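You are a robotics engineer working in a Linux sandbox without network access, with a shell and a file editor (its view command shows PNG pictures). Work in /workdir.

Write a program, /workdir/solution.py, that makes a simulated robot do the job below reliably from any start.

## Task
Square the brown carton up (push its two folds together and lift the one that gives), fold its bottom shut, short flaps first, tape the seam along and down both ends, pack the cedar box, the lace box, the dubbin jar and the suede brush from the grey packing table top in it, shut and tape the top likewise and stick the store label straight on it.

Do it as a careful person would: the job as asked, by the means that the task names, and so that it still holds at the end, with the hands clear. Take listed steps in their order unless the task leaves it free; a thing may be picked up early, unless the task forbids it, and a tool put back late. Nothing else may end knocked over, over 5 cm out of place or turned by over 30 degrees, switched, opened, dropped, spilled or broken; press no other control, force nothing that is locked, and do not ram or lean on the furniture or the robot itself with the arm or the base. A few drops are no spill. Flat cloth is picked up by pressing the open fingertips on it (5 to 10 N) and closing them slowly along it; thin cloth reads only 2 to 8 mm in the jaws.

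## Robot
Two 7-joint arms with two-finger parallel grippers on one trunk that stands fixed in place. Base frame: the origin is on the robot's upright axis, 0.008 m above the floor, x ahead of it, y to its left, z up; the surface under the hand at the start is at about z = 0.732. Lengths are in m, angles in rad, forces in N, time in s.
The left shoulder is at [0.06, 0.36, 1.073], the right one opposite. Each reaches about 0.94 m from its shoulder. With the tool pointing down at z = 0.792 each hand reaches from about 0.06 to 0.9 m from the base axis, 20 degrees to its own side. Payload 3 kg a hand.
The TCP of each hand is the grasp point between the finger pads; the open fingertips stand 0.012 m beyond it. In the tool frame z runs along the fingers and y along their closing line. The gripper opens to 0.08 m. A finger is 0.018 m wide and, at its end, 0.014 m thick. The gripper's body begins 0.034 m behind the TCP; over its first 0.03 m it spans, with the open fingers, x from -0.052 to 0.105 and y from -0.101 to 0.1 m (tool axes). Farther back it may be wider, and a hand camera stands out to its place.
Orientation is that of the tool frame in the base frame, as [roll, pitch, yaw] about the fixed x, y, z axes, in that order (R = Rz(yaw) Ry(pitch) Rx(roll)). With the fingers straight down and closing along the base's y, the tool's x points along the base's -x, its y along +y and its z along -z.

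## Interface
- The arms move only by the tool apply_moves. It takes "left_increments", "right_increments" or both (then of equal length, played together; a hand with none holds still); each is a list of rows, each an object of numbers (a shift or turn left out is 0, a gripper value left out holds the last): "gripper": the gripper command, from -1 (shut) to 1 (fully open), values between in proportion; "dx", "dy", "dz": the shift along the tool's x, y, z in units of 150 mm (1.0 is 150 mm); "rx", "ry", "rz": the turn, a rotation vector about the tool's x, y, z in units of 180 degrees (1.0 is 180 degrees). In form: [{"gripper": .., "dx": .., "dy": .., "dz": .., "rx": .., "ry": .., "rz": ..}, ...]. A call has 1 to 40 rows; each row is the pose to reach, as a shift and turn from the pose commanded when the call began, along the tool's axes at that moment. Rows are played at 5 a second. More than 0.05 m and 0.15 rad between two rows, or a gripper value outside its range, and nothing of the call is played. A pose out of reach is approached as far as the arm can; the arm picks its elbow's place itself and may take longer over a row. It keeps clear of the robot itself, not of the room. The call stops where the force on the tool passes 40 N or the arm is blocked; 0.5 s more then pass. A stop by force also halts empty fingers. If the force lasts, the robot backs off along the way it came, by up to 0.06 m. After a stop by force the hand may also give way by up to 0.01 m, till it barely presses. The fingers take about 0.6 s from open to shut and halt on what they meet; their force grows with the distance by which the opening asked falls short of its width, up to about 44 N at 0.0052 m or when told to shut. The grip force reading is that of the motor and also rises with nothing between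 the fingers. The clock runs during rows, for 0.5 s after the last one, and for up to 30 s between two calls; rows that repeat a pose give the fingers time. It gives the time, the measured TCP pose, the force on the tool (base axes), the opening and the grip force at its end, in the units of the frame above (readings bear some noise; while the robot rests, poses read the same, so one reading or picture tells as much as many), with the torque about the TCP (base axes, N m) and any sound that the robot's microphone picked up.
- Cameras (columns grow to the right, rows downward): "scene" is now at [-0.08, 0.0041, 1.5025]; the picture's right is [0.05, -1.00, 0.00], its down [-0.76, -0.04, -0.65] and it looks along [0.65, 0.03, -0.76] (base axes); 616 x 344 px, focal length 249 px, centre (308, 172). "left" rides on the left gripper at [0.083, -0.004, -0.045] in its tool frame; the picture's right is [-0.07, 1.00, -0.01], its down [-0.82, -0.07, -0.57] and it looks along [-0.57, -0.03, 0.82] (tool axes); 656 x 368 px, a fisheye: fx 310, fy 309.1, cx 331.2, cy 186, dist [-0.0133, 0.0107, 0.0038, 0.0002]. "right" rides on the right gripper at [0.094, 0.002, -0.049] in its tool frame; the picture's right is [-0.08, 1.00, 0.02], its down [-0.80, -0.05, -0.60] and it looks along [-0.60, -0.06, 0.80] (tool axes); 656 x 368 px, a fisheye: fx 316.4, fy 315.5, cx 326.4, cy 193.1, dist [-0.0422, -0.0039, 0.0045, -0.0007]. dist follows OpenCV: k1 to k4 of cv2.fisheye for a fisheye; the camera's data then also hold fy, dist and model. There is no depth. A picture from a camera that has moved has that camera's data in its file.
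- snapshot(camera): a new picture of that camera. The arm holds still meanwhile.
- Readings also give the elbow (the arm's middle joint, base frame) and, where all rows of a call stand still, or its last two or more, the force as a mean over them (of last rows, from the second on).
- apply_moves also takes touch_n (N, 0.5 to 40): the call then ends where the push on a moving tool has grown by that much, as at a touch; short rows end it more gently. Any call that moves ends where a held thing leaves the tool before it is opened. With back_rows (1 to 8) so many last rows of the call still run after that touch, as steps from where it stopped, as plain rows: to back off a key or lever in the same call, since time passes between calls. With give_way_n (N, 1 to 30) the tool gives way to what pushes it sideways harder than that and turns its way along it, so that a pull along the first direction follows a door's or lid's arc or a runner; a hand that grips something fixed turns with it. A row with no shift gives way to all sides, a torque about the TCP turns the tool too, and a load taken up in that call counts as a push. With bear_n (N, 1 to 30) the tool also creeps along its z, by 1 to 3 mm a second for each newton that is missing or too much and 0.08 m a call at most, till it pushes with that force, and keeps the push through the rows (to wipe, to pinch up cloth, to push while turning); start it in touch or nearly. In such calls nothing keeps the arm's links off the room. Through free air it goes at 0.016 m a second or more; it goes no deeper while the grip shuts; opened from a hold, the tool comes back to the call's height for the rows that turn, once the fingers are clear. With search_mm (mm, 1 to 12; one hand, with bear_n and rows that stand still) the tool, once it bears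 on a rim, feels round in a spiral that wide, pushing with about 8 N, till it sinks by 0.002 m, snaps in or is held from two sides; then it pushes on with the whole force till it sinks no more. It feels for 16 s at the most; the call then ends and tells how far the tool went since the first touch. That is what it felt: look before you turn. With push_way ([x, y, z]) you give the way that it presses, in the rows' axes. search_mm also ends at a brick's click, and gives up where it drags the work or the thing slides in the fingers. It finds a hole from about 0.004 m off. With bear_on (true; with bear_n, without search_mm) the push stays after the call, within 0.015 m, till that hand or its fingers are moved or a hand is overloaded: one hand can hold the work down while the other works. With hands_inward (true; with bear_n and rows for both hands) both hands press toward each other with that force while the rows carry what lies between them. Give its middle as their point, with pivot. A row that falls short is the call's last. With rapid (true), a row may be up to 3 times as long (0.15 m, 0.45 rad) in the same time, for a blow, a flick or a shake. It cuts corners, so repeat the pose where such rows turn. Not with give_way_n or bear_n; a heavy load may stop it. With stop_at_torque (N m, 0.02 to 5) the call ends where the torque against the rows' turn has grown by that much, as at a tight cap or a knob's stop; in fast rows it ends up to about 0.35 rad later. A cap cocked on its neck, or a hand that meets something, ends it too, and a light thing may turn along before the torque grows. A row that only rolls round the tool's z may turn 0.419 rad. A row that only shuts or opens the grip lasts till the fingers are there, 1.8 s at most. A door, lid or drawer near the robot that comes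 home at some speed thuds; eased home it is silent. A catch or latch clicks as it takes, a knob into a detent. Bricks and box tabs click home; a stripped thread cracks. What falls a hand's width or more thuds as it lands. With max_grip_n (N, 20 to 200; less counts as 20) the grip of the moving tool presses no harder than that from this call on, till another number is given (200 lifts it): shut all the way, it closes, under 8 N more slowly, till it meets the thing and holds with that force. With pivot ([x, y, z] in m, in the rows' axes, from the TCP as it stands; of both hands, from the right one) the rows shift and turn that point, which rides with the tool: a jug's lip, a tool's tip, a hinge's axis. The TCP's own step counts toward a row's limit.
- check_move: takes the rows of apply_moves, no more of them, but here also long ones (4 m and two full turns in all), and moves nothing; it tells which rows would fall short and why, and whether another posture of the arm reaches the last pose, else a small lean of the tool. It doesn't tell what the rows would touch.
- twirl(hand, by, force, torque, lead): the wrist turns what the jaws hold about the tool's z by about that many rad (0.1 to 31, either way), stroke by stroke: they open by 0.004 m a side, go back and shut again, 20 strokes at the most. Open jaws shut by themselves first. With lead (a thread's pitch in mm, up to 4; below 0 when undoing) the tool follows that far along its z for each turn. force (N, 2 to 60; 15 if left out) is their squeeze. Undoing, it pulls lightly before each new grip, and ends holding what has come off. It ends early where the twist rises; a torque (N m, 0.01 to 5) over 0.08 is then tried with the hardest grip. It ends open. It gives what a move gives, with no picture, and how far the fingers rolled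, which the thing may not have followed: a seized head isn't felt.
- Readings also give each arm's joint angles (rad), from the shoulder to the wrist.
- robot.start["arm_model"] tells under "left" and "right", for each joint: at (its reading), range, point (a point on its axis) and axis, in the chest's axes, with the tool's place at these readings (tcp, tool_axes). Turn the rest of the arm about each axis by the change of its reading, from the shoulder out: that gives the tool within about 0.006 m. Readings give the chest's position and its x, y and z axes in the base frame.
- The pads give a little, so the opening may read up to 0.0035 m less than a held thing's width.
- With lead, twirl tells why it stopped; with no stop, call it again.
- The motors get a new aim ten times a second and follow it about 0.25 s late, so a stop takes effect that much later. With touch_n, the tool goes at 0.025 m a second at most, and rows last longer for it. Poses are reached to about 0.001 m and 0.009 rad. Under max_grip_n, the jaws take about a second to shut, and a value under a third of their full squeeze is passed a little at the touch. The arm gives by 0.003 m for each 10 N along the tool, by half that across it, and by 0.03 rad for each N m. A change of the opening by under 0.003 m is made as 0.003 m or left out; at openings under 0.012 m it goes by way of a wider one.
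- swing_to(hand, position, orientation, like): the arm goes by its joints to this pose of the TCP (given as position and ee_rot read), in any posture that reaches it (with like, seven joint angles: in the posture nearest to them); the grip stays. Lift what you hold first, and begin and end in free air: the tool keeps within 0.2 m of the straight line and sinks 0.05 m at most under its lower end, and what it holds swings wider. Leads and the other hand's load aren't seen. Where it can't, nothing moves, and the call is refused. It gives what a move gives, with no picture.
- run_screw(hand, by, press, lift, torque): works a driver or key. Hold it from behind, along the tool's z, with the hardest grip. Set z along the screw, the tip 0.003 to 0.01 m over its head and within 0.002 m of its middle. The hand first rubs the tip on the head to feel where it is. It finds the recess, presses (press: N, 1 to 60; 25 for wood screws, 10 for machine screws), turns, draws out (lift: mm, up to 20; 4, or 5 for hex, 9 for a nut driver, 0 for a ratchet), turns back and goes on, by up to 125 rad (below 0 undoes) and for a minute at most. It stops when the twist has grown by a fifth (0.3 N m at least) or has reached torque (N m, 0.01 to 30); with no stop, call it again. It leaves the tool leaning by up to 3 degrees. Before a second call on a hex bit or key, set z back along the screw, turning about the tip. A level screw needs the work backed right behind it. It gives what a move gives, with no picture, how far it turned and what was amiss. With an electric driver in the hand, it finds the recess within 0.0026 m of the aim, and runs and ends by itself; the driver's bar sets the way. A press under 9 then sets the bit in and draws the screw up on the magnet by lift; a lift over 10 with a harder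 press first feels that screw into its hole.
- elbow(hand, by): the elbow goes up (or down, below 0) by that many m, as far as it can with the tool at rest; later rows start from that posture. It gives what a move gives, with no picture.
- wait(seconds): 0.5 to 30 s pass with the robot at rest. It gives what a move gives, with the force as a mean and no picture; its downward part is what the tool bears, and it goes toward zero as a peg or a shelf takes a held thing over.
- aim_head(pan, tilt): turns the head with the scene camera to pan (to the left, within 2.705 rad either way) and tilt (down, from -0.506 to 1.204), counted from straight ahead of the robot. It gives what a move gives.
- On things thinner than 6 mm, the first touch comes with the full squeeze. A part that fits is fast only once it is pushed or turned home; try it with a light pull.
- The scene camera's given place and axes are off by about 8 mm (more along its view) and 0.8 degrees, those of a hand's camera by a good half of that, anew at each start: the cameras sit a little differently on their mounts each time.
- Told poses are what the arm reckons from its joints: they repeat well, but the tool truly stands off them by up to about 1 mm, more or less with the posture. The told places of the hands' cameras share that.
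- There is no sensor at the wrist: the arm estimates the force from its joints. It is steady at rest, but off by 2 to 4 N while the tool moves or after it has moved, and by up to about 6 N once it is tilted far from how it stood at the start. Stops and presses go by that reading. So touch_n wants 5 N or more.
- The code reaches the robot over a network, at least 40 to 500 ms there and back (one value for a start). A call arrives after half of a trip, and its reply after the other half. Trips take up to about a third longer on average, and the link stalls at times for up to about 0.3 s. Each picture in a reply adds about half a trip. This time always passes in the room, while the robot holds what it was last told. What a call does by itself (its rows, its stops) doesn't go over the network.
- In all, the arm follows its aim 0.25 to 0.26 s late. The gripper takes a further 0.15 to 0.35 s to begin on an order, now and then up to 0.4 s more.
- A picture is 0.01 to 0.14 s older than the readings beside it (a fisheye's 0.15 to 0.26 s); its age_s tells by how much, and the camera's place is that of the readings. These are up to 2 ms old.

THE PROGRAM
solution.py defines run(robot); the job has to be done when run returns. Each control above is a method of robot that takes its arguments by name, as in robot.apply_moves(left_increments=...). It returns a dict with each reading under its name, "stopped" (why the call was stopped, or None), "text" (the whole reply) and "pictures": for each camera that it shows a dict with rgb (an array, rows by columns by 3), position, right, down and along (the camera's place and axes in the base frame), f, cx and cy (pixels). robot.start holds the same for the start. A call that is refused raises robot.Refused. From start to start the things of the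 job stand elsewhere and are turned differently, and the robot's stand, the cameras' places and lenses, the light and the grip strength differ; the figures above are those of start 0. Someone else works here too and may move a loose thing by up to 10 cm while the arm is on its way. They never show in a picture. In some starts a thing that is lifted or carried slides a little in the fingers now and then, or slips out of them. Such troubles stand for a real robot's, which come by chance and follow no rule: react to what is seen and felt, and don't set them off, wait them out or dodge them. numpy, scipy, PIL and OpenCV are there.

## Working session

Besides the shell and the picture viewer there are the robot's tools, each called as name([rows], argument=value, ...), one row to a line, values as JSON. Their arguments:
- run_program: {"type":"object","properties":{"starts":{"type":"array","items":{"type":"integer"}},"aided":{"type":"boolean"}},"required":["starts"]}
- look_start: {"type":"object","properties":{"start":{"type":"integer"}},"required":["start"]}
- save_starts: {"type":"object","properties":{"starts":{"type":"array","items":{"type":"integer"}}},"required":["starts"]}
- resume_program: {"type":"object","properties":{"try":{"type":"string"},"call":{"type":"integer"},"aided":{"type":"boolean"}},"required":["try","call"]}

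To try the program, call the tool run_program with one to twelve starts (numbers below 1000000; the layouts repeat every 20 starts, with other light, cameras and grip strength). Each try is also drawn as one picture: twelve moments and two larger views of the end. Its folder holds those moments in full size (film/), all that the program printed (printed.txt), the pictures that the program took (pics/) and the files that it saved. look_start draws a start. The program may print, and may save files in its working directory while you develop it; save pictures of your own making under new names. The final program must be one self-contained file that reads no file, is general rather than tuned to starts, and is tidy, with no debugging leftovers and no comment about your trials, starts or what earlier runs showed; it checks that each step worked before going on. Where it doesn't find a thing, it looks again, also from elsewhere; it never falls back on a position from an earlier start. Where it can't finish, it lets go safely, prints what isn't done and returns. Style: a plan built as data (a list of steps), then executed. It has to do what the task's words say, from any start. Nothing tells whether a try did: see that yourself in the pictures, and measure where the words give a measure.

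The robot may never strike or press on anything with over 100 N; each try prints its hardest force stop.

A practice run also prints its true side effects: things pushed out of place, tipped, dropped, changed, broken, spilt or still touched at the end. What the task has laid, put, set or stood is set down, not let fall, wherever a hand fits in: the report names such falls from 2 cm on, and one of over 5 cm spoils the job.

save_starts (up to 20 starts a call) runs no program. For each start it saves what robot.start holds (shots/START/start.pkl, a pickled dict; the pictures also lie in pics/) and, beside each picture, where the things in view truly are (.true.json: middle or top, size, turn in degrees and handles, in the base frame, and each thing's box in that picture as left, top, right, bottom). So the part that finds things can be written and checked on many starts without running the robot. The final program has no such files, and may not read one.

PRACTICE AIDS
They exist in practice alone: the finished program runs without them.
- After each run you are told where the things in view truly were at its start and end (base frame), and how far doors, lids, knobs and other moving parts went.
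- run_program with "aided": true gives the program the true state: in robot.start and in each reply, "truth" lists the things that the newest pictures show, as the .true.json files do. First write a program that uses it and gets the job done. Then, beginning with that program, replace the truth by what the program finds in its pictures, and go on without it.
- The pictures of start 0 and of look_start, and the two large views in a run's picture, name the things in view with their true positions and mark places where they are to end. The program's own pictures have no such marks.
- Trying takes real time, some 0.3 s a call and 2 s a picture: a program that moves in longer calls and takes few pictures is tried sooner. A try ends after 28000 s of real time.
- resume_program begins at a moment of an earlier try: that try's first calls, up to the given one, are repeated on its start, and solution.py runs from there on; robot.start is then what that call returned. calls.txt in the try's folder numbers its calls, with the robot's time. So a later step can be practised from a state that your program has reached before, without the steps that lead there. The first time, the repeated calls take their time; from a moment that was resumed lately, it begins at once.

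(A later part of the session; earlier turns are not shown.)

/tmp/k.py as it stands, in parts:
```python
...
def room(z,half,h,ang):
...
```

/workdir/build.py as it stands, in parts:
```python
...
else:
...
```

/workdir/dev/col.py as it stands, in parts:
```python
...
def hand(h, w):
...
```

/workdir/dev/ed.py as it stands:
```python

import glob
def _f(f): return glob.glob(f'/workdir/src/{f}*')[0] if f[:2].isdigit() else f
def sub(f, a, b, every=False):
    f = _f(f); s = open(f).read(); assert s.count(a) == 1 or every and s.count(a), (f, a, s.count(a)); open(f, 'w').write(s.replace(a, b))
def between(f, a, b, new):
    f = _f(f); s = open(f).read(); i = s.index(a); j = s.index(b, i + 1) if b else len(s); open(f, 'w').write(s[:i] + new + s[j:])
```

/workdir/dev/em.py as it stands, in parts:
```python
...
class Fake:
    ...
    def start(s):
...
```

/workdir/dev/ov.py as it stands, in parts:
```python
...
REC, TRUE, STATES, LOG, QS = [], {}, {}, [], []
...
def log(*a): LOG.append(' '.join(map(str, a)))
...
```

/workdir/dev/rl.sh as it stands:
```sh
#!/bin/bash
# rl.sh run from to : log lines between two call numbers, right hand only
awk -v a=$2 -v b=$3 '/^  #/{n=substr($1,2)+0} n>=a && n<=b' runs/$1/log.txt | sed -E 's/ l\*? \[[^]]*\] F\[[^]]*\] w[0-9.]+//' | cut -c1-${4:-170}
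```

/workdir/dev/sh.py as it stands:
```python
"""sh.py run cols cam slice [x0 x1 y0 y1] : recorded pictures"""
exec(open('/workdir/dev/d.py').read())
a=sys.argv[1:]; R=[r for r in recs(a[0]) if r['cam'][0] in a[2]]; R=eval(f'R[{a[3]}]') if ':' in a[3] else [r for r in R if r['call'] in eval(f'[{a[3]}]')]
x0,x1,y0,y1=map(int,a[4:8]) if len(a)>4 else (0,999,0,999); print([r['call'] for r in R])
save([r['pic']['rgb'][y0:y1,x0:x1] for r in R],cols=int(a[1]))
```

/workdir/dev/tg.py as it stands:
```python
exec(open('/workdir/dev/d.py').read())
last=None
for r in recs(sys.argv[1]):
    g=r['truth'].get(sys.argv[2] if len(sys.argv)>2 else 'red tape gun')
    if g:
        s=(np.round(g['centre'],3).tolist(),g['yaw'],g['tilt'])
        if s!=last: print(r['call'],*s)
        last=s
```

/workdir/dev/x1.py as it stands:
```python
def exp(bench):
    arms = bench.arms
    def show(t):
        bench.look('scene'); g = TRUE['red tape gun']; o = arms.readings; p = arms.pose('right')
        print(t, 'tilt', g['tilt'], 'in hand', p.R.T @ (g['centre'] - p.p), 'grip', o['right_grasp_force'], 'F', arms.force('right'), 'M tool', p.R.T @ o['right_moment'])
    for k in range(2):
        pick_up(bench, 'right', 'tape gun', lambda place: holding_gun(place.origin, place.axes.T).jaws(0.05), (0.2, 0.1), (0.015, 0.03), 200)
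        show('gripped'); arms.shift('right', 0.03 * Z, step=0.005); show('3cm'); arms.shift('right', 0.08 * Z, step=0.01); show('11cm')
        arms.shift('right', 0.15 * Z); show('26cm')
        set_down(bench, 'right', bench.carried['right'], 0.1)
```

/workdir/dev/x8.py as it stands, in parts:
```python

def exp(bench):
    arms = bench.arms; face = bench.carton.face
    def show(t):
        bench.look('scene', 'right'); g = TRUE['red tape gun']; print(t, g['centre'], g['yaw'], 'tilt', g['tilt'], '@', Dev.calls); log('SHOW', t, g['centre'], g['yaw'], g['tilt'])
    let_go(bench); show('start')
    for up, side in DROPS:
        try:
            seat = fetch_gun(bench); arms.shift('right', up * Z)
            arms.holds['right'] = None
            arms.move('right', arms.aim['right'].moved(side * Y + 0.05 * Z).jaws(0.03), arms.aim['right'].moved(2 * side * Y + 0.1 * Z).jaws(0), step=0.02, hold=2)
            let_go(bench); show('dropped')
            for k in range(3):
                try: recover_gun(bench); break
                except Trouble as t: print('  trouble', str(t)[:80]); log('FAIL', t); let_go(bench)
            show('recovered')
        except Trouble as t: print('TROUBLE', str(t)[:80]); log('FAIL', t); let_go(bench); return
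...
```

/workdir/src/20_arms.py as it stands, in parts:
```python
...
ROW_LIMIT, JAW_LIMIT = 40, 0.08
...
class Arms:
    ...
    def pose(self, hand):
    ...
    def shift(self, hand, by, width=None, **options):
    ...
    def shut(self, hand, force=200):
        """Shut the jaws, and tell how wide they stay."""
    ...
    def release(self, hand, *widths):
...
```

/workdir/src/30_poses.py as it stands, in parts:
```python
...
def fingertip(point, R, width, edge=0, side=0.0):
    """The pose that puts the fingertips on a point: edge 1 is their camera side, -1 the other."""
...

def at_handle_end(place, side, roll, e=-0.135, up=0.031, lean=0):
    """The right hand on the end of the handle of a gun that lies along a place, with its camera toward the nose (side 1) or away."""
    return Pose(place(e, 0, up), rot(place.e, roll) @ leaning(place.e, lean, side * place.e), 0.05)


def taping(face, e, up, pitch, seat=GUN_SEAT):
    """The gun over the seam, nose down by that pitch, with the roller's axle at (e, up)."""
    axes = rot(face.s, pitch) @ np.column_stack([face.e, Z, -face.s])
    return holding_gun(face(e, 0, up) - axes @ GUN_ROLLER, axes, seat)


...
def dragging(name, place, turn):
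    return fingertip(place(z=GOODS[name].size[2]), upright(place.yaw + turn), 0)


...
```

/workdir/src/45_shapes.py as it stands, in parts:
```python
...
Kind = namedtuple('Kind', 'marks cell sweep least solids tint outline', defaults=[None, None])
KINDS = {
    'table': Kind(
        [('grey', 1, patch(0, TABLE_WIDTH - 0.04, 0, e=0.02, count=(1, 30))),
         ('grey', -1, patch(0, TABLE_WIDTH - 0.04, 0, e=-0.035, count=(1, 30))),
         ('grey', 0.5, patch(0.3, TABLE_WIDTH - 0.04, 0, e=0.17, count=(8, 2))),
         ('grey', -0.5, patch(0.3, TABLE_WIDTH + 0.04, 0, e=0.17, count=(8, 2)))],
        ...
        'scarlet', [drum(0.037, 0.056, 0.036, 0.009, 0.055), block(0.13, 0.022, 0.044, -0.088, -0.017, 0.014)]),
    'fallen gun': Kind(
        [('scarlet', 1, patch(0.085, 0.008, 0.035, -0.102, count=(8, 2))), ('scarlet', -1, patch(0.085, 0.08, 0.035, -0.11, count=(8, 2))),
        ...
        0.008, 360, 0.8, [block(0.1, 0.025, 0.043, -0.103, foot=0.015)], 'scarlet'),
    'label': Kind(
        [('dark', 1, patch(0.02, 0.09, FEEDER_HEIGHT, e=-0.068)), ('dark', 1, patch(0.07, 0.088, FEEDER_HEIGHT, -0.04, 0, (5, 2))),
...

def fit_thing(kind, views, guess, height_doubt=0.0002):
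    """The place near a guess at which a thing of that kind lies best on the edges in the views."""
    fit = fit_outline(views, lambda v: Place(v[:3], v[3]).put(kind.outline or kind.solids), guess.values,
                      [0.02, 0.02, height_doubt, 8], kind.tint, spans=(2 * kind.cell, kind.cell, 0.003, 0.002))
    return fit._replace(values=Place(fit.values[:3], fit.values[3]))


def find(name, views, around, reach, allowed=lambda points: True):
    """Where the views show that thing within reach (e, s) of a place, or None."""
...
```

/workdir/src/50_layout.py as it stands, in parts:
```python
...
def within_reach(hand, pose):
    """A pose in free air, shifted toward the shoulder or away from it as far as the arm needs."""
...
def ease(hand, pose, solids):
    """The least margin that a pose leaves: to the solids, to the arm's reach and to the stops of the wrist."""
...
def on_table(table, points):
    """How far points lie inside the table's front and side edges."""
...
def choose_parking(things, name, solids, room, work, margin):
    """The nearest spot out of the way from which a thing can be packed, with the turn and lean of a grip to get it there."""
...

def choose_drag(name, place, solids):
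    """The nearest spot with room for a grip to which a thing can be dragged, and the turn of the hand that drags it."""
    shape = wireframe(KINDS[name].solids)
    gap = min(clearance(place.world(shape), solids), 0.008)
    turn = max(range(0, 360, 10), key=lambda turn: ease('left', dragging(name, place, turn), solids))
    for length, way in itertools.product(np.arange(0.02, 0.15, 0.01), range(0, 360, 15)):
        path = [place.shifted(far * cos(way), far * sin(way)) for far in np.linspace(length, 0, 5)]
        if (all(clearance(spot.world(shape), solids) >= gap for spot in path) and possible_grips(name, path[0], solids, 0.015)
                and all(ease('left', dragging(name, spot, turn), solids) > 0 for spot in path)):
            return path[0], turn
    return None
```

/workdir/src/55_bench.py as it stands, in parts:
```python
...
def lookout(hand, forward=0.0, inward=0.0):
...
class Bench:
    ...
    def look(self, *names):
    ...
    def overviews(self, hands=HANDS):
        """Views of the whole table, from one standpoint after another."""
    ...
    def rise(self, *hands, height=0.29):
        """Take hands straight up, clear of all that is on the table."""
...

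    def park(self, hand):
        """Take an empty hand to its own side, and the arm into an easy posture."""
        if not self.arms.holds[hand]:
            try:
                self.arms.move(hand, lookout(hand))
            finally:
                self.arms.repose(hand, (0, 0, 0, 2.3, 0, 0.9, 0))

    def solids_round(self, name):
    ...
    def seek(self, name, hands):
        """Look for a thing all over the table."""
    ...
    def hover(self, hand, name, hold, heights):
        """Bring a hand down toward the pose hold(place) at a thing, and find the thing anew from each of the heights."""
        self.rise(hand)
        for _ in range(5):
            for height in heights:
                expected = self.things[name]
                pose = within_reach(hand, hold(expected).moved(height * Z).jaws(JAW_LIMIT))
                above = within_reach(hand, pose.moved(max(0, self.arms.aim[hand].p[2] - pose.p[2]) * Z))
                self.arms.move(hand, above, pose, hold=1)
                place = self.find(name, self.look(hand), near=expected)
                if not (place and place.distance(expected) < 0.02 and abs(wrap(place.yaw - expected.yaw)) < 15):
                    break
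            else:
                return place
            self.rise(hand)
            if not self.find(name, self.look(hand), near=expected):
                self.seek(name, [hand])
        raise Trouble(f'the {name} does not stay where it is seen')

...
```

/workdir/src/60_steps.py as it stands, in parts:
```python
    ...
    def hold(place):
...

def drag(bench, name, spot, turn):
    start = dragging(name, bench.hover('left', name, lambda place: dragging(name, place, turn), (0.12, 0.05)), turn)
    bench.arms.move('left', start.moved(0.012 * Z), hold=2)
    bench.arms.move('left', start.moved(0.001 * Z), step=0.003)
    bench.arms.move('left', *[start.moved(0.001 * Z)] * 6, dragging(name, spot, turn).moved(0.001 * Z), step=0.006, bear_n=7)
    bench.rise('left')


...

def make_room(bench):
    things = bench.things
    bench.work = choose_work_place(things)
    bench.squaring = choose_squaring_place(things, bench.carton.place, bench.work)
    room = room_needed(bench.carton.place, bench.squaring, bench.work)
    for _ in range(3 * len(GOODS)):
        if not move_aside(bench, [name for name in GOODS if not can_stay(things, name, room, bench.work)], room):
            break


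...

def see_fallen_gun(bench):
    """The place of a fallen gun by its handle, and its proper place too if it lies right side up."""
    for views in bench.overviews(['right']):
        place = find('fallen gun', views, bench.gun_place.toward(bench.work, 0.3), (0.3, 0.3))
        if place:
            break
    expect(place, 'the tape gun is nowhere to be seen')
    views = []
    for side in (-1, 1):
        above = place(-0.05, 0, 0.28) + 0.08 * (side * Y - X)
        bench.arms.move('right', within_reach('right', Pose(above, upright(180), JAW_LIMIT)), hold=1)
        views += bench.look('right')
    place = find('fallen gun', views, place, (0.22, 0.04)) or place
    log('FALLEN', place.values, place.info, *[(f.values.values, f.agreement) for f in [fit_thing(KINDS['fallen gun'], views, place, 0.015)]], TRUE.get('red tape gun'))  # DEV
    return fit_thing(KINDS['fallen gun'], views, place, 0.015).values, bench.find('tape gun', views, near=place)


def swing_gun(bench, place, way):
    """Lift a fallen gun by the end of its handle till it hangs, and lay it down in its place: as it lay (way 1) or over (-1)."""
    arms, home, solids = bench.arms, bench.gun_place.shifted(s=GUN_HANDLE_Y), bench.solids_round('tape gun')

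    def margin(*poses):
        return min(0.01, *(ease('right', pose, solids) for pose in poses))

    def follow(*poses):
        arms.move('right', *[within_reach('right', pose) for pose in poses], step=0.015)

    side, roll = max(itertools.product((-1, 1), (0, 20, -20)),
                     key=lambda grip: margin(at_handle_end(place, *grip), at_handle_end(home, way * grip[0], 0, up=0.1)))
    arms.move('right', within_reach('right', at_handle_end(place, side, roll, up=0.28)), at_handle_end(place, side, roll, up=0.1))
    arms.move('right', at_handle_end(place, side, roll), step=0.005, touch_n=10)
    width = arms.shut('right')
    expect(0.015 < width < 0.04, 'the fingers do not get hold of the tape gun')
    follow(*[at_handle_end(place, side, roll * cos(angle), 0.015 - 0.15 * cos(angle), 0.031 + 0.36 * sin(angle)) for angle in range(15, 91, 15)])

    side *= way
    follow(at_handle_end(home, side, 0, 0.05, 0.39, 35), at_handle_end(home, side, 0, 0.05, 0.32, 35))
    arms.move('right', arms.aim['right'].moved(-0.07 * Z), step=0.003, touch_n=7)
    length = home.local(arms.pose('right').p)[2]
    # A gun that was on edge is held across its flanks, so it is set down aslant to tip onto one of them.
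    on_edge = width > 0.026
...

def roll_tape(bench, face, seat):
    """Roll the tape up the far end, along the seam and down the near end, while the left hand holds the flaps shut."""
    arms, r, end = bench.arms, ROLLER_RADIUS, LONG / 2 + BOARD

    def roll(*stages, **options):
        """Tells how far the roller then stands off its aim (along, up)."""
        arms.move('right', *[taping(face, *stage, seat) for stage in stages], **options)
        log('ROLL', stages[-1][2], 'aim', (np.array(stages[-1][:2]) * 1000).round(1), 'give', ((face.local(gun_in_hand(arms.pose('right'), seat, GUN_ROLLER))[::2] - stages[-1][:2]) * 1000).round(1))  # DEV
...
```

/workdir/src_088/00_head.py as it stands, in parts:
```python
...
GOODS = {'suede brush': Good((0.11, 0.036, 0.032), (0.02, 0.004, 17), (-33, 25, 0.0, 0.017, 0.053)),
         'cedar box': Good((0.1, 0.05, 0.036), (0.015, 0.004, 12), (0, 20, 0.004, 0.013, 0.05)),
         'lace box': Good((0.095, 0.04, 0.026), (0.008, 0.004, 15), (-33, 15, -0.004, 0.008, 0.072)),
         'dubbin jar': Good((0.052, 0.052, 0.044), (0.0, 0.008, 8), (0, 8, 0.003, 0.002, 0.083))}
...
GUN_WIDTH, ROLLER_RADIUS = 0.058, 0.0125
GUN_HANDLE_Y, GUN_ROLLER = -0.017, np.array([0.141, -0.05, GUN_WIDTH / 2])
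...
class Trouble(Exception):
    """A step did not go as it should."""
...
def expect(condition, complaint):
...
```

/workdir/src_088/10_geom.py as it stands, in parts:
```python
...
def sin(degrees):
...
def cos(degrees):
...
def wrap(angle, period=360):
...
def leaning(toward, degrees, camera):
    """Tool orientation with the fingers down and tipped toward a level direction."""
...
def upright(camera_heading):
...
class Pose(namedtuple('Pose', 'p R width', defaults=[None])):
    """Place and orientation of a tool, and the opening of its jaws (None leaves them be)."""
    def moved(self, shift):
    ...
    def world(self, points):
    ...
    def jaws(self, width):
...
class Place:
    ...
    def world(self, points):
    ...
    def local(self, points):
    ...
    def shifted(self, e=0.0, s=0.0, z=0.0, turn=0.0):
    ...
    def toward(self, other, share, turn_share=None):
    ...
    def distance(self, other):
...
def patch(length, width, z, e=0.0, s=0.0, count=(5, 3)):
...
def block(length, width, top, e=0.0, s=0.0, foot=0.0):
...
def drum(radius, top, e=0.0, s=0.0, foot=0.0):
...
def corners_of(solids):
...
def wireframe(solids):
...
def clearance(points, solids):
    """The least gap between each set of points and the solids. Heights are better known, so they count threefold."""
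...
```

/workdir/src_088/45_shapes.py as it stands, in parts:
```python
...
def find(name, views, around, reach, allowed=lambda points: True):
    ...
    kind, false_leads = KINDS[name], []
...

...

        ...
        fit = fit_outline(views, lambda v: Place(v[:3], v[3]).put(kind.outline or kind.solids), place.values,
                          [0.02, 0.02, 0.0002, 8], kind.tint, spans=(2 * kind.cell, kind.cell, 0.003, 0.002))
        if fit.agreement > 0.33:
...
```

View /tmp/a.png

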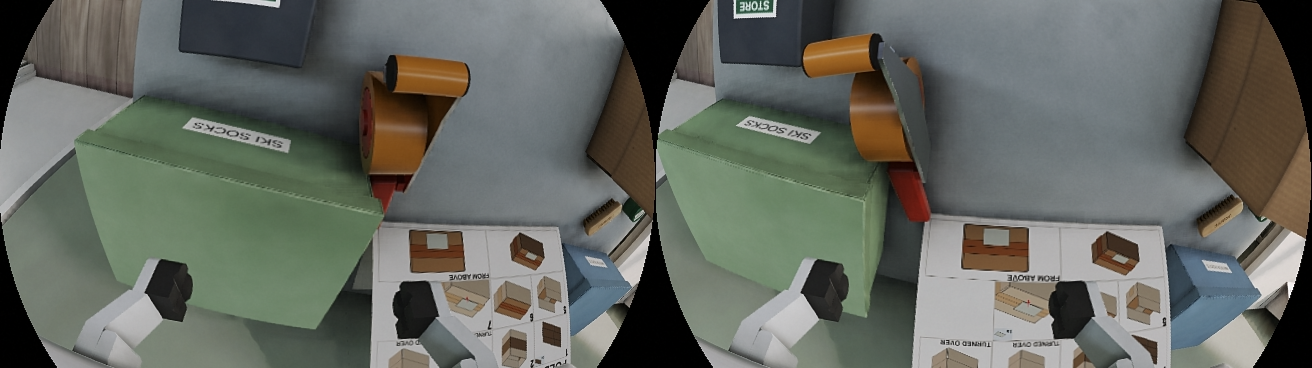

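```bash
cd /workdir && cat > /tmp/e.py <<'EOF'
exec(open('/workdir/dev/ed.py').read())
between('45', "    'fallen gun': Kind(", "    'label': Kind(", """    'fallen gun': Kind(      # whichever side is up; its origin lies at the roll, in line with the handle
        [('scarlet', 1, patch(0.075, 0.008, 0.035, -0.145, count=(8, 2))), ('scarlet', -1, patch(0.08, 0.08, 0.035, -0.15, count=(8, 2))),
         ('scarlet', -0.5, patch(0.015, 0.008, 0.035, -0.207, count=(3, 2))), ('orange', 1, patch(0.06, 0.14, 0.055, count=(3, 11)))],
        0.008, 360, 0.8, [drum(0.065, GUN_WIDTH), block(0.3, 0.025, 0.044, -0.039)],
        'scarlet', [block(0.1, 0.025, 0.04, -0.139, foot=0.012)]),
""")
sub('45', "def fit_thing(kind, views, guess, height_doubt=0.0002):", "def fit_thing(kind, views, guess):")
sub('45', "[0.02, 0.02, height_doubt, 8], kind.tint", "[0.02, 0.02, 0.0002, 8], kind.tint")
between('30', 'def at_handle_end', 'def taping(face', '''def at_handle_end(place, side, e=-0.171, up=0.027, lean=0):
    """The right hand on the end of the fallen gun's handle, with its camera toward the nose (side 1) or away from it."""
    return Pose(place(e, 0, up), leaning(place.e, lean, side * place.e), 0.05)


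''')
sub('30', "    return fingertip(place(z=GOODS[name].size[2]), upright(place.yaw + turn), 0)",
          "    return fingertip(place(z=corners_of(KINDS[name].solids)[:, 2].max()), upright(place.yaw + turn), 0)")
between('50', 'def choose_drag', None, '''def dragging_turn(hand, name, place, solids):
    return max(range(0, 360, 10), key=lambda turn: ease(hand, dragging(name, place, turn), solids))


def choose_drag(hand, name, place, solids, will_do):
    """The nearest spot that will do to which a thing can be dragged, and the turn of the hand that drags it."""
    shape, turn = wireframe(KINDS[name].solids), dragging_turn(hand, name, place, solids)
    gap = min(clearance(place.world(shape), solids), 0.008)
    for length, way in itertools.product(np.arange(0.02, 0.25, 0.01), range(0, 360, 15)):
        path = [place.shifted(far * cos(way), far * sin(way)) for far in np.linspace(length, 0, 5)]
        if (all(clearance(spot.world(shape), solids) >= gap for spot in path) and will_do(path[0])
                and all(ease(hand, dragging(name, spot, turn), solids) > 0 for spot in path)):
            return path[0], turn
    return None


''')
between('60', 'def drag(bench', 'def make_room', '''def stroke(bench, hand, start, end):
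    """Move the fingertips from one pose to another while they bear on what is under them."""
    bench.arms.move(hand, start.moved(0.012 * Z), hold=2)
    bench.arms.move(hand, start.moved(0.001 * Z), step=0.003)
    bench.arms.move(hand, *[start.moved(0.001 * Z)] * 6, end.moved(0.001 * Z), step=0.006, bear_n=7 if hand == 'left' else 10)
    bench.rise(hand)


def drag(bench, name, spot, turn):
    place = bench.hover('left', name, lambda place: dragging(name, place, turn), (0.12, 0.05))
    stroke(bench, 'left', dragging(name, place, turn), dragging(name, spot, turn))


def move_aside(bench, names, room):
    """Bring one of these goods to a better spot, if there is any. Tells whether there was."""
    things = bench.things

    def grips(name, margin):
        return functools.partial(possible_grips, name, solids=bench.solids_round(name), margin=margin)

    carries = ((carry, name, choose_parking(things, name, bench.solids_round(name), room, bench.work, margin))
               for margin in (0.012, 0.003) for name in names)
    drags = ((drag, name, choose_drag('left', name, things[name], bench.solids_round(name), grips(name, 0.015)))
             for name in names if not grips(name, 0.003)(things[name]))
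    for move, name, way in itertools.chain(carries, drags):
        if way:
            move(bench, name, *way)
            if not bench.find(name, bench.look('left'), near=way[0]):
                bench.seek(name, ['left'])
            return True
    return False


''')
between('60', 'def see_fallen_gun', 'def roll_tape(bench', '''def see_fallen_gun(bench):
    """The place of a fallen gun as seen from straight above, and its proper place too if it lies right side up."""
    for views in bench.overviews(['right']):
        place = find('fallen gun', views, bench.gun_place.toward(bench.work, 0.3).shifted(0.05), (0.3, 0.3))
        if place:
            break
    expect(place, 'the tape gun is nowhere to be seen')
    for _ in range(2):
        bench.arms.move('right', within_reach('right', Pose(place(z=0.28) + 0.046 * Y, leaning(-Y, 37, -Y), JAW_LIMIT)), hold=1)
        views = bench.look('right')
        place = find('fallen gun', views, place.shifted(-0.13), (0.2, 0.08)) or place
        log('FALLEN', place.values, place.info, [TRUE.get('red tape gun', {}).get(k) for k in ('centre', 'yaw', 'tilt')])  # DEV
    return place, bench.find('tape gun', views, near=place)


def tip_gun_flat(bench, place):
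    """Feel whether the fallen gun stands on edge, and if so tip it toward where there is room. Tells whether it stood."""
    arms, solids, shape = bench.arms, bench.solids_round('tape gun'), wireframe(KINDS['fallen gun'].solids)
    above = dragging('fallen gun', place, dragging_turn('right', 'fallen gun', place, solids)).moved(0.014 * Z)
    arms.move('right', within_reach('right', above.moved(0.2 * Z)), above.moved(0.065 * Z), hold=1)
    standing = arms.move('right', above, step=0.004, touch_n=7)
    if standing:
        aside = max((0.08, -0.08), key=lambda s: clearance(place.shifted(s=s).world(shape), solids))
        stroke(bench, 'right', arms.pose('right'), arms.pose('right').moved(aside * place.s))
    bench.rise('right')
    return standing


def swing_gun(bench, place, side, home, home_side):
    """Lift the fallen gun by the end of its handle till it swings to hang, and lay it down again with the other side of the hand."""
    arms = bench.arms

    def follow(*poses):
        arms.move('right', *[within_reach('right', pose) for pose in poses], step=0.015)

    arms.move('right', within_reach('right', at_handle_end(place, side, up=0.28)), at_handle_end(place, side, up=0.08))
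    arms.move('right', at_handle_end(place, side), step=0.005, touch_n=10)
    expect(0.015 < arms.shut('right') < 0.027, 'the fingers do not get hold of the tape gun')
    follow(*[at_handle_end(place, side, -0.021 - 0.15 * cos(angle), 0.027 + 0.365 * sin(angle)) for angle in range(15, 91, 15)])
    follow(at_handle_end(home, home_side, 0.015, 0.39, 35), at_handle_end(home, home_side, 0.015, 0.32, 35))
    arms.shift('right', -0.07 * Z, step=0.003, touch_n=7)
    length = home.local(arms.pose('right').p)[2]
    follow(*[at_handle_end(home, home_side, 0.015 - length * sin(angle), length * cos(angle), 35 - 0.9 * angle)
             for angle in range(10, 61, 10)], at_handle_end(home, home_side, up=0.06))
    arms.move('right', at_handle_end(home, home_side, up=0.033), step=0.004, touch_n=10)
    arms.release('right', 0.05)
    bench.rise('right')


def recover_gun(bench):
    """Bring a gun that has slipped from the fingers back to about its place, right side up."""
    home, solids = bench.gun_place.shifted(0.036, GUN_HANDLE_Y), bench.solids_round('tape gun')

    def margin(place, side, way):
        return min(ease('right', at_handle_end(place, side), solids), ease('right', at_handle_end(home, way * side, up=0.1), solids),
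                   on_table(bench.things['table'], place.origin) - 0.07)

    for _ in range(7):
        fallen, proper = see_fallen_gun(bench)
        if proper and proper.distance(bench.gun_place) < 0.04 and abs(wrap(proper.yaw - home.yaw)) < 20:
            return
        if not proper and tip_gun_flat(bench, fallen):
            continue
        way = 1 if proper else -1
        side = max((-1, 1), key=lambda side: margin(fallen, side, way))
        if margin(fallen, side, way) > 0.004:
            swing_gun(bench, fallen, side, home, way * side)
            continue
        clear = choose_drag('right', 'fallen gun', fallen, solids, lambda spot: max(margin(spot, 1, way), margin(spot, -1, way)) > 0.015)
        expect(clear, 'the hand has no room at the fallen tape gun')
        stroke(bench, 'right', dragging('fallen gun', fallen, clear[1]), dragging('fallen gun', *clear))
    raise Trouble('the tape gun does not lie as it should')


''')
sub('dev/x8.py', "for k in range(3):", "for k in range(2):")
EOF
python3 /tmp/e.py && EXP=dev/x8.py python3 build.py 088_start119 8
```

```text
resume 088_start119 call 156
```

resume_program(try="088_start119", call=156, aided=true)

```text
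start 119: the program ran to its end; ended at 431 s after 87 calls; force stops 0; side effects: none; picture: runs/090_start119/film.png
truly, at the start (base frame, m): brown carton middle [0.515, -0.057, 0.733], turned -128.0 degrees; cedar box middle [0.574, 0.293, 0.749], turned -7.0 degrees; brown carton inside top [0.48, -0.029, 0.81], turned -128.0 degrees; lace box middle [0.488, 0.208, 0.744], turned 69.0 degrees; dubbin jar middle [0.722, 0.308, 0.753], turned -48.0 degrees; suede brush middle [0.718, 0.129, 0.747], turned 91.0 degrees; store label middle [0.46, -0.544, 0.806], turned -97.0 degrees; brown carton left bottom flap middle [0.47, 0.023, 0.739], turned to 0.0 degrees (shut 90.0, open 0.0); brown carton front bottom flap middle [0.445, -0.002, 0.733], turned to 0.0 degrees (shut 90.0, open 0.0); brown carton left wall middle [0.537, -0.029, 0.739], turned to 2.0 degrees (shut 90.0, open 0.0); leaflet middle [0.89, -0.165, 0.864], turned -91.0 degrees; brown carton left top flap middle [0.603, -0.082, 0.739], turned to 0.0 degrees (shut 90.0, open 0.0); brown carton front top flap middle [0.585, -0.112, 0.733], turned to 0.0 degrees (shut 90.0, open 0.0); brown carton back top flap middle [0.492, -0.229, 0.742], turned to 0.0 degrees (shut 90.0, open 0.0); red tape gun middle [0.474, -0.357, 0.76], turned -14.0 degrees; brown carton back wall middle [0.422, -0.174, 0.742], turned to 178.0 degrees (shut 90.0, open 0.0)
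truly, at the end (base frame, m): brown carton middle [0.514, -0.008, 0.858], turned 3.0 degrees; cedar box middle [0.603, 0.317, 0.749], turned -75.0 degrees; brown carton inside top [0.51, 0.068, 0.902], turned 3.0 degrees; lace box middle [0.452, 0.375, 0.744], turned 76.0 degrees; dubbin jar middle [0.722, 0.308, 0.753], turned -48.0 degrees; suede brush middle [0.755, 0.177, 0.747], turned 136.0 degrees; store label middle [0.46, -0.544, 0.806], turned -97.0 degrees; label feeder middle [0.497, -0.548, 0.769], turned -97.0 degrees; red tape gun middle [0.471, -0.359, 0.76], turned -14.0 degrees; brown carton back bottom flap middle [0.514, 0.119, 0.936], turned to 43.8 degrees (shut 90.0, open 0.0)
truly, parts that move: brown carton left bottom flap turns from 90 (shut) to 0 (open) degrees: 0 at the start, 0 to 88.7 on the way, 88.7 at the end; brown carton front bottom flap turns from 90 (shut) to 0 (open) degrees: 0 at the start, 0 to 52.6 on the way, 52.6 at the end; brown carton left wall turns from 90 (shut) to 0 (open) degrees: 2 at the start, 2 to 87.5 on the way, 87.5 at the end; brown carton left top flap turns from 90 (shut) to 0 (open) degrees: 0 at the start, 0 to 0 on the way, 0 at the end; brown carton front top flap turns from 90 (shut) to 0 (open) degrees: 0 at the start, 0 to 1.5 on the way, 1.5 at the end; brown carton back top flap turns from 90 (shut) to 0 (open) degrees: 0 at the start, -0.1 to 0 on the way, -0.1 at the end; brown carton back wall turns from 90 (shut) to 0 (open) degrees: 178 at the start, 92.5 to 178 on the way, 92.5 at the end; brown carton back bottom flap turns from 90 (shut) to 0 (open) degrees: 43.8 at the start, 43.8 to 43.8 on the way, 43.8 at the end
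start [0.474, -0.357, 0.76] -14.0 tilt 0 @ 164
dropped [0.474, -0.357, 0.76] -14.0 tilt 0 @ 186
  trouble the hand has no room at the fallen tape gun
  trouble the hand has no room at the fallen tape gun
recovered [0.667, -0.27, 0.76] 142.0 tilt 0 @ 216
TROUBLE out of reach
The carton is packed, taped and labelled.
```

```bash
cd /workdir && grep -E "FALLEN|FIND" runs/090_start119/log.txt | cut -c1-170 | head -8; cat > /tmp/e.py <<'EOF'
exec(open('/workdir/dev/ed.py').read())
between('30', 'def at_handle_end', 'def taping(face', '''def at_handle_end(place, side, lean, e=-0.171, up=0.027):
    """The right hand on the end of the fallen gun's handle, with its camera toward the nose (side 1) or away from it."""
    return Pose(place(e, 0, up), leaning(place.e, lean, side * place.e), 0.05)


''')
between('60', 'def swing_gun', 'def roll_tape(bench', '''def swing_gun(bench, place, side, lean, home, way):
    """Lift the fallen gun by the end of its handle till it swings to hang, and lay it at home: as it lay (way 1) or turned over."""
    arms = bench.arms

    def follow(*poses):
        arms.move('right', *[within_reach('right', pose) for pose in poses], step=0.015)

    def at_home(*stage, **options):
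        return at_handle_end(home, way * side, *stage, **options)

    grip = at_handle_end(place, side, lean)
    arms.move('right', within_reach('right', grip.moved(0.26 * Z)), grip.moved(0.05 * Z))
    arms.move('right', grip, step=0.005, touch_n=10)
    expect(0.015 < arms.shut('right') < 0.027, 'the fingers do not get hold of the tape gun')
    follow(*[at_handle_end(place, side, lean * cos(angle), -0.021 - 0.15 * cos(angle), 0.027 + 0.365 * sin(angle))
             for angle in range(15, 91, 15)], at_home(35, 0.015, 0.39), at_home(35, 0.015, 0.32))
    arms.shift('right', -0.07 * Z, step=0.003, touch_n=7)
    length = home.local(arms.pose('right').p)[2]
    follow(*[at_home(max(35 - 1.2 * angle, -25), 0.015 - length * sin(angle), length * cos(angle)) for angle in range(10, 51, 10)],
           at_home(-25, -0.2, 0.12), at_home(-20, up=0.06))
    arms.move('right', at_home(-20, up=0.033), step=0.004, touch_n=10)
    arms.release('right', 0.05)
    bench.rise('right')


def recover_gun(bench):
    """Bring a gun that has slipped from the fingers back to about its place, right side up."""
    home, solids = bench.gun_place.shifted(0.036, GUN_HANDLE_Y), bench.solids_round('tape gun')

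    def grips(place, way, margin):
        sides = [side for side in (-1, 1) if ease('right', at_handle_end(home, way * side, 0, 0, 0.3), solids) > 0]
        return [(side, lean) for lean in (0, -20, 20, -35, 35) for side in sides
                if ease('right', at_handle_end(place, side, lean), solids) > margin]

    for _ in range(7):
        fallen, proper = see_fallen_gun(bench)
        way = 1 if proper else -1
        if proper and proper.distance(bench.gun_place) < 0.04 and abs(wrap(proper.yaw - home.yaw)) < 20:
            return
        if not proper and tip_gun_flat(bench, fallen):
            continue
        if grips(fallen, way, 0.004):
            swing_gun(bench, fallen, *grips(fallen, way, 0.004)[0], home, way)
        else:
            clear = choose_drag('right', 'fallen gun', fallen, solids,
                                lambda spot: on_table(bench.things['table'], spot.origin) > 0.07 and grips(spot, way, 0.015))
            expect(clear, 'the hand has no room at the fallen tape gun')
            stroke(bench, 'right', dragging('fallen gun', fallen, clear[1]), dragging('fallen gun', *clear))
    raise Trouble('the tape gun does not lie as it should')


''')
sub('60', '''    bench.arms.move(hand, start.moved(0.012 * Z), hold=2)
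''', '''    bench.descend(hand, start.moved(0.012 * Z), hold=2)
''')
sub('60', "    arms.move('right', within_reach('right', grip.moved(0.26 * Z)), grip.moved(0.05 * Z))\n", "    bench.descend('right', grip.moved(0.05 * Z))\n")
sub('60', "    arms.move('right', within_reach('right', above.moved(0.2 * Z)), above.moved(0.065 * Z), hold=1)\n", "    bench.descend('right', above.moved(0.065 * Z))\n")
sub('55', '''                pose = within_reach(hand, hold(expected).moved(height * Z).jaws(JAW_LIMIT))
                above = within_reach(hand, pose.moved(max(0, self.arms.aim[hand].p[2] - pose.p[2]) * Z))
                self.arms.move(hand, above, pose, hold=1)
''', '''                self.descend(hand, within_reach(hand, hold(expected).moved(height * Z).jaws(JAW_LIMIT)))
''')
sub('55', '''    def park(self, hand):''', '''    def descend(self, hand, pose, hold=1):
        """Take a hand across at its present height, and then straight down to a pose."""
        above = within_reach(hand, pose.moved(max(0, self.arms.aim[hand].p[2] - pose.p[2]) * Z))
        self.arms.move(hand, above, pose, hold=hold)

    def park(self, hand):''')
sub('dev/x8.py', "bench.look('scene', 'right'); g", "arms.move('right', lookout('right', 0.2, 0.1), hold=1); bench.look('scene', 'right'); g")
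EOF
python3 /tmp/e.py && EXP=dev/x8.py python3 build.py 088_start119 8
```

```text
FIND tape gun [  0.474  -0.359 -13.61 ] [2.84 0.85] [-0. -2.]
FIND tape gun [  0.473  -0.359 -13.403] [2.86 0.56] [-1. -2.]
FALLEN [  0.651  -0.233   0.732 142.265] (1.3025151491165161, 0.5192307692307693) [[0.667, -0.27, 0.76], 142.0, 0]
FALLEN [  0.649  -0.235   0.732 141.713] (1.2729698419570923, 0.5048543689320388) [[0.667, -0.27, 0.76], 142.0, 0]
FIND tape gun [  0.668  -0.269 141.887] [2.93 0.87] [1. 1.]
FALLEN [  0.65   -0.232   0.732 142.191] (1.2926658391952515, 0.5145631067961165) [[0.667, -0.27, 0.76], 142.0, 0]
FALLEN [  0.649  -0.234   0.732 141.62 ] (1.276266098022461, 0.5048543689320388) [[0.667, -0.27, 0.76], 142.0, 0]
FIND tape gun [  0.668  -0.27  142.271] [2.94 0.89] [ 1. -0.]
resume 088_start119 call 156
```

resume_program(try="088_start119", call=156, aided=true)

```text
start 119: the program ran to its end; ended at 955 s after 330 calls; force stops 1, the hardest at 40 N; side effects: store box socks was pushed out of place; store box socks lid was pushed out of place; picture: runs/091_start119/film.png
truly, at the start (base frame, m): brown carton middle [0.515, -0.057, 0.733], turned -128.0 degrees; cedar box middle [0.574, 0.293, 0.749], turned -7.0 degrees; brown carton inside top [0.48, -0.029, 0.81], turned -128.0 degrees; lace box middle [0.488, 0.208, 0.744], turned 69.0 degrees; dubbin jar middle [0.722, 0.308, 0.753], turned -48.0 degrees; suede brush middle [0.718, 0.129, 0.747], turned 91.0 degrees; store label middle [0.46, -0.544, 0.806], turned -97.0 degrees; brown carton left bottom flap middle [0.47, 0.023, 0.739], turned to 0.0 degrees (shut 90.0, open 0.0); brown carton front bottom flap middle [0.445, -0.002, 0.733], turned to 0.0 degrees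 (shut 90.0, open 0.0); brown carton left wall middle [0.537, -0.029, 0.739], turned to 2.0 degrees (shut 90.0, open 0.0); leaflet middle [0.89, -0.165, 0.864], turned -91.0 degrees; brown carton left top flap middle [0.603, -0.082, 0.739], turned to 0.0 degrees (shut 90.0, open 0.0); brown carton front top flap middle [0.585, -0.112, 0.733], turned to 0.0 degrees (shut 90.0, open 0.0); brown carton back top flap middle [0.492, -0.229, 0.742], turned to 0.0 degrees (shut 90.0, open 0.0); red tape gun middle [0.474, -0.357, 0.76], turned -14.0 degrees; brown carton back wall middle [0.422, -0.174, 0.742], turned to 178.0 degrees (shut 90.0, open 0.0)
truly, at the end (base frame, m): brown carton middle [0.514, -0.008, 0.858], turned 3.0 degrees; cedar box middle [0.603, 0.317, 0.749], turned -75.0 degrees; brown carton inside top [0.51, 0.068, 0.902], turned 3.0 degrees; lace box middle [0.452, 0.375, 0.744], turned 76.0 degrees; dubbin jar middle [0.722, 0.308, 0.753], turned -48.0 degrees; suede brush middle [0.755, 0.177, 0.747], turned 136.0 degrees; store label middle [0.46, -0.544, 0.806], turned -97.0 degrees; red tape gun middle [0.489, -0.364, 0.76], turned -14.0 degrees; label feeder middle [0.497, -0.548, 0.769], turned -97.0 degrees; brown carton back bottom flap middle [0.514, 0.119, 0.936], turned to 43.8 degrees (shut 90.0, open 0.0); store box lid middle [0.826, -0.611, 0.858], turned -112.0 degrees
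truly, parts that move: brown carton left bottom flap turns from 90 (shut) to 0 (open) degrees: 0 at the start, 0 to 88.7 on the way, 88.7 at the end; brown carton front bottom flap turns from 90 (shut) to 0 (open) degrees: 0 at the start, 0 to 52.6 on the way, 52.6 at the end; brown carton left wall turns from 90 (shut) to 0 (open) degrees: 2 at the start, 2 to 87.5 on the way, 87.5 at the end; brown carton left top flap turns from 90 (shut) to 0 (open) degrees: 0 at the start, 0 to 0 on the way, 0 at the end; brown carton front top flap turns from 90 (shut) to 0 (open) degrees: 0 at the start, 0 to 1.5 on the way, 1.5 at the end; brown carton back top flap turns from 90 (shut) to 0 (open) degrees: 0 at the start, -0.1 to 0 on the way, -0.1 at the end; brown carton back wall turns from 90 (shut) to 0 (open) degrees: 178 at the start, 92.5 to 178 on the way, 92.5 at the end; brown carton back bottom flap turns from 90 (shut) to 0 (open) degrees: 43.8 at the start, 43.8 to 43.8 on the way, 43.8 at the end
start [0.474, -0.357, 0.76] -14.0 tilt 0 @ 165
dropped [0.616, -0.305, 0.76] -147.0 tilt 0 @ 188
recovered [0.487, -0.361, 0.76] -13.0 tilt 0 @ 215
dropped [0.556, -0.33, 0.76] -57.0 tilt 0 @ 237
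recovered [0.476, -0.358, 0.76] -13.0 tilt 0 @ 264
dropped [0.655, -0.373, 0.808] 152.0 tilt 90 @ 286
  trouble stopped in row 12 (right hand): the force on the tool passed its limit at 40 N (
recovered [0.487, -0.361, 0.76] -13.0 tilt 0 @ 363
dropped [0.704, -0.319, 0.76] -138.0 tilt 0 @ 386
recovered [0.484, -0.362, 0.76] -13.0 tilt 0 @ 425
dropped [0.679, -0.245, 0.76] 160.0 tilt 0 @ 447
recovered [0.489, -0.364, 0.76] -14.0 tilt 0 @ 486
The carton is packed, taped and labelled.
```

```bash
cd /workdir && dev/rl.sh 091_start119 286 363 250 | sed -E 's/the force on the tool changed by as much as was asked.*/touch/; s/\(([0-9]\.[0-9]{2})[0-9]*, ([0-9]\.[0-9]{2})[0-9]*\)/\1 \2/; s/\(the readings.*//' | grep -v " L2[0-9][0-9][0-9] " | cut -c1-130; python3 dev/tg.py 091_start119 "store box lid"; python3 dev/sh.py 091_start119 3 r '291,293,302,304,312,314,316' 130 530 0 368
```

```text
  #287 t543 L1644 r* [ 0.38 -0.47  1.15] F[ 0 -2  0] w80.0 
  #290 t546 L1644 r* [ 0.58 -0.37  1.15] F[ 1 -2  0] w80.0 
  #293 t550 L1650 r* [ 0.705 -0.343  1.012] F[ 0 -2  0] w80.0 
FALLEN [  0.826  -0.454   0.732 332.883] 0.99 0.43 [[0.655, -0.373, 0.808], 152.0, 90]
  #295 t552 L1650 r* [ 0.826 -0.409  1.011] F[0 0 1] w80.0 
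FALLEN [  0.778  -0.465   0.732 328.107] 0.99 0.49 [[0.655, -0.373, 0.808], 152.0, 90]
FIND tape gun none
  #297 t556 L1661 r* [ 0.778 -0.465  0.883] F[-1 -1  0] w10.1 stopped in row 12 (right hand): the force on the tool passed its lim
FAIL stopped in row 12 (right hand): the force on the tool passed its limit at 40 N 
  #305 t567 L1644 r* [ 0.38 -0.47  1.15] F[-1 -2  2] w80.0 
  #308 t570 L1644 r* [ 0.58  -0.37   1.149] F[ 0 -1  1] w80.0 
  #311 t574 L1650 r* [ 0.706 -0.343  1.012] F[ 0 -1  0] w80.0 
FALLEN [  0.647  -0.361   0.732 152.5  ] 1.26 0.47 [[0.655, -0.373, 0.808], 152.0, 90]
  #313 t576 L1650 r* [ 0.646 -0.315  1.012] F[0 0 0] w80.0 
FALLEN [  0.662  -0.421   0.732 167.598] 1.15 0.34 [[0.655, -0.373, 0.808], 152.0, 90]
FIND tape gun none
  #315 t582 L1661 r* [ 0.662 -0.422  0.88 ] F[ 1 -2  0] w0.0 
  #316 t586 L1662 r* [ 0.663 -0.421  0.83 ] F[ 1 -3  3] w0.0 stopped in row 15 (right hand): touch
  #317 t587 L1433 r* [ 0.662 -0.421  0.841] F[0 0 0] w0.0 
  #318 t588 L1434 r* [ 0.662 -0.421  0.83 ] F[1 0 1] w0.0 
  #319 t593 L1435 r* [ 0.679 -0.343  0.8  ] F[ 0 -2  2] w0.0 
  #320 t595 L1436 r* [ 0.68  -0.343  0.992] F[ 1 -2  1] w0.0 
  #321 t596 L1666 r* [ 0.681 -0.343  1.021] F[ 0 -1 -1] w0.0 
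  #322 t598 L1644 r* [ 0.38  -0.469  1.151] F[ 1 -1  0] w79.6 
  #325 t603 L1650 r* [ 0.676 -0.223  1.012] F[-1 -2  2] w79.6 
FALLEN [   0.656   -0.325    0.732 -158.647] 1.29 0.35 [[0.667, -0.297, 0.791], -167.0, 90]
  #327 t605 L1650 r* [ 0.656 -0.279  1.012] F[-1  0  1] w79.6 
FALLEN [   0.648   -0.277    0.732 -175.421] 1.36 0.37 [[0.667, -0.297, 0.791], -167.0, 90]
FIND tape gun none
  #329 t611 L1661 r* [ 0.647 -0.277  0.88 ] F[-1 -1 -1] w0.0 
  #330 t614 L1662 r* [ 0.648 -0.277  0.85 ] F[ 0 -1  0] w0.0 stopped in row 10 (right hand): touch
  #331 t615 L1433 r* [ 0.647 -0.277  0.861] F[ 1 -1  0] w0.0 
  #332 t617 L1434 r* [ 0.647 -0.277  0.85 ] F[-1  0  2] w0.0 
  #333 t621 L1435 r* [ 0.641 -0.197  0.827] F[ 0 -1  1] w0.0 
  #334 t623 L1436 r* [ 0.641 -0.197  1.   ] F[ 0 -1  0] w0.0 
  #335 t624 L1666 r* [ 0.641 -0.197  1.021] F[ 1 -2  0] w0.0 
  #336 t627 L1644 r* [ 0.38  -0.47   1.149] F[ 0 -2  1] w80.0 
  #339 t632 L1650 r* [ 0.604 -0.152  1.011] F[ 0 -2  2] w80.0 
FALLEN [   0.605   -0.191    0.732 -178.797] 1.29 0.46 [[0.641, -0.211, 0.76], -176.0, 0]
  #341 t633 L1650 r* [ 0.604 -0.145  1.011] F[0 0 2] w80.0 
FALLEN [   0.605   -0.198    0.732 -176.286] 1.29 0.53 [[0.641, -0.211, 0.76], -176.0, 0]
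FIND tape gun [   0.643   -0.211 -176.187] [2.96 0.86] [2. 0.]
  #343 t639 L1681 r* [ 0.775 -0.186  0.808] F[-1 -2  1] w49.9 
  #344 t641 L1682 r* [ 0.775 -0.186  0.759] F[ 0 -2  0] w49.9 
  #345 t644 L1683 r* [ 0.775 -0.186  0.758] F[ 0 -2  0] w22.2 
  #346 t652 L1684 r* [ 0.588 -0.265  1.121] F[ 2 -2 -5] w21.8 
  #347 t657 L1684 r* [ 0.518 -0.387  1.051] F[-1 -1 -3] w21.8 
  #348 t662 L1686 r* [ 0.518 -0.387  0.999] F[ 1 -3  1] w21.8 stopped in row 20 (right hand): touch
  #349 t668 L1688 r* [ 0.336 -0.343  0.793] F[-1 -1  2] w21.8 
  #350 t670 L1690 r* [ 0.335 -0.343  0.768] F[-3  1  7] w21.8 
  #351 t673 L1691 r* [ 0.335 -0.343  0.768] F[-1 -1  1] w49.9 
  #352 t675 L1692 r* [ 0.337 -0.344  1.024] F[ 2 -2  0] w49.9 
  #353 t680 L1644 r* [ 0.379 -0.465  1.144] F[ 0 -2  1] w80.0 
  #354 t681 L1644 r* [ 0.381 -0.47   1.149] F[ 0 -1 -1] w80.0 
  #357 t686 L1650 r* [ 0.518 -0.348  1.011] F[ 0 -1  0] w80.0 
FALLEN [  0.52   -0.385   0.732 -13.108] 1.28 0.50 [[0.487, -0.361, 0.76], -13.0, 0]
  #359 t687 L1650 r* [ 0.52  -0.338  1.012] F[-1  0  2] w80.0 
FALLEN [  0.519  -0.386   0.732 -12.498] 1.26 0.52 [[0.487, -0.361, 0.76], -13.0, 0]
FIND tape gun [  0.49   -0.361 -12.795] [2.94 0.89] [3. 0.]
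SHOW recovered [0.487, -0.361, 0.76] -13.0 0
164 [0.75, -0.581, 0.858] -98.0 0
187 [0.757, -0.582, 0.858] -99.0 0
210 [0.758, -0.582, 0.858] -99.0 0
236 [0.759, -0.582, 0.858] -100.0 0
259 [0.82, -0.61, 0.858] -110.0 0
285 [0.82, -0.611, 0.858] -110.0 0
385 [0.822, -0.61, 0.858] -111.0 0
446 [0.826, -0.611, 0.858] -112.0 0
[291, 312, 314]
```

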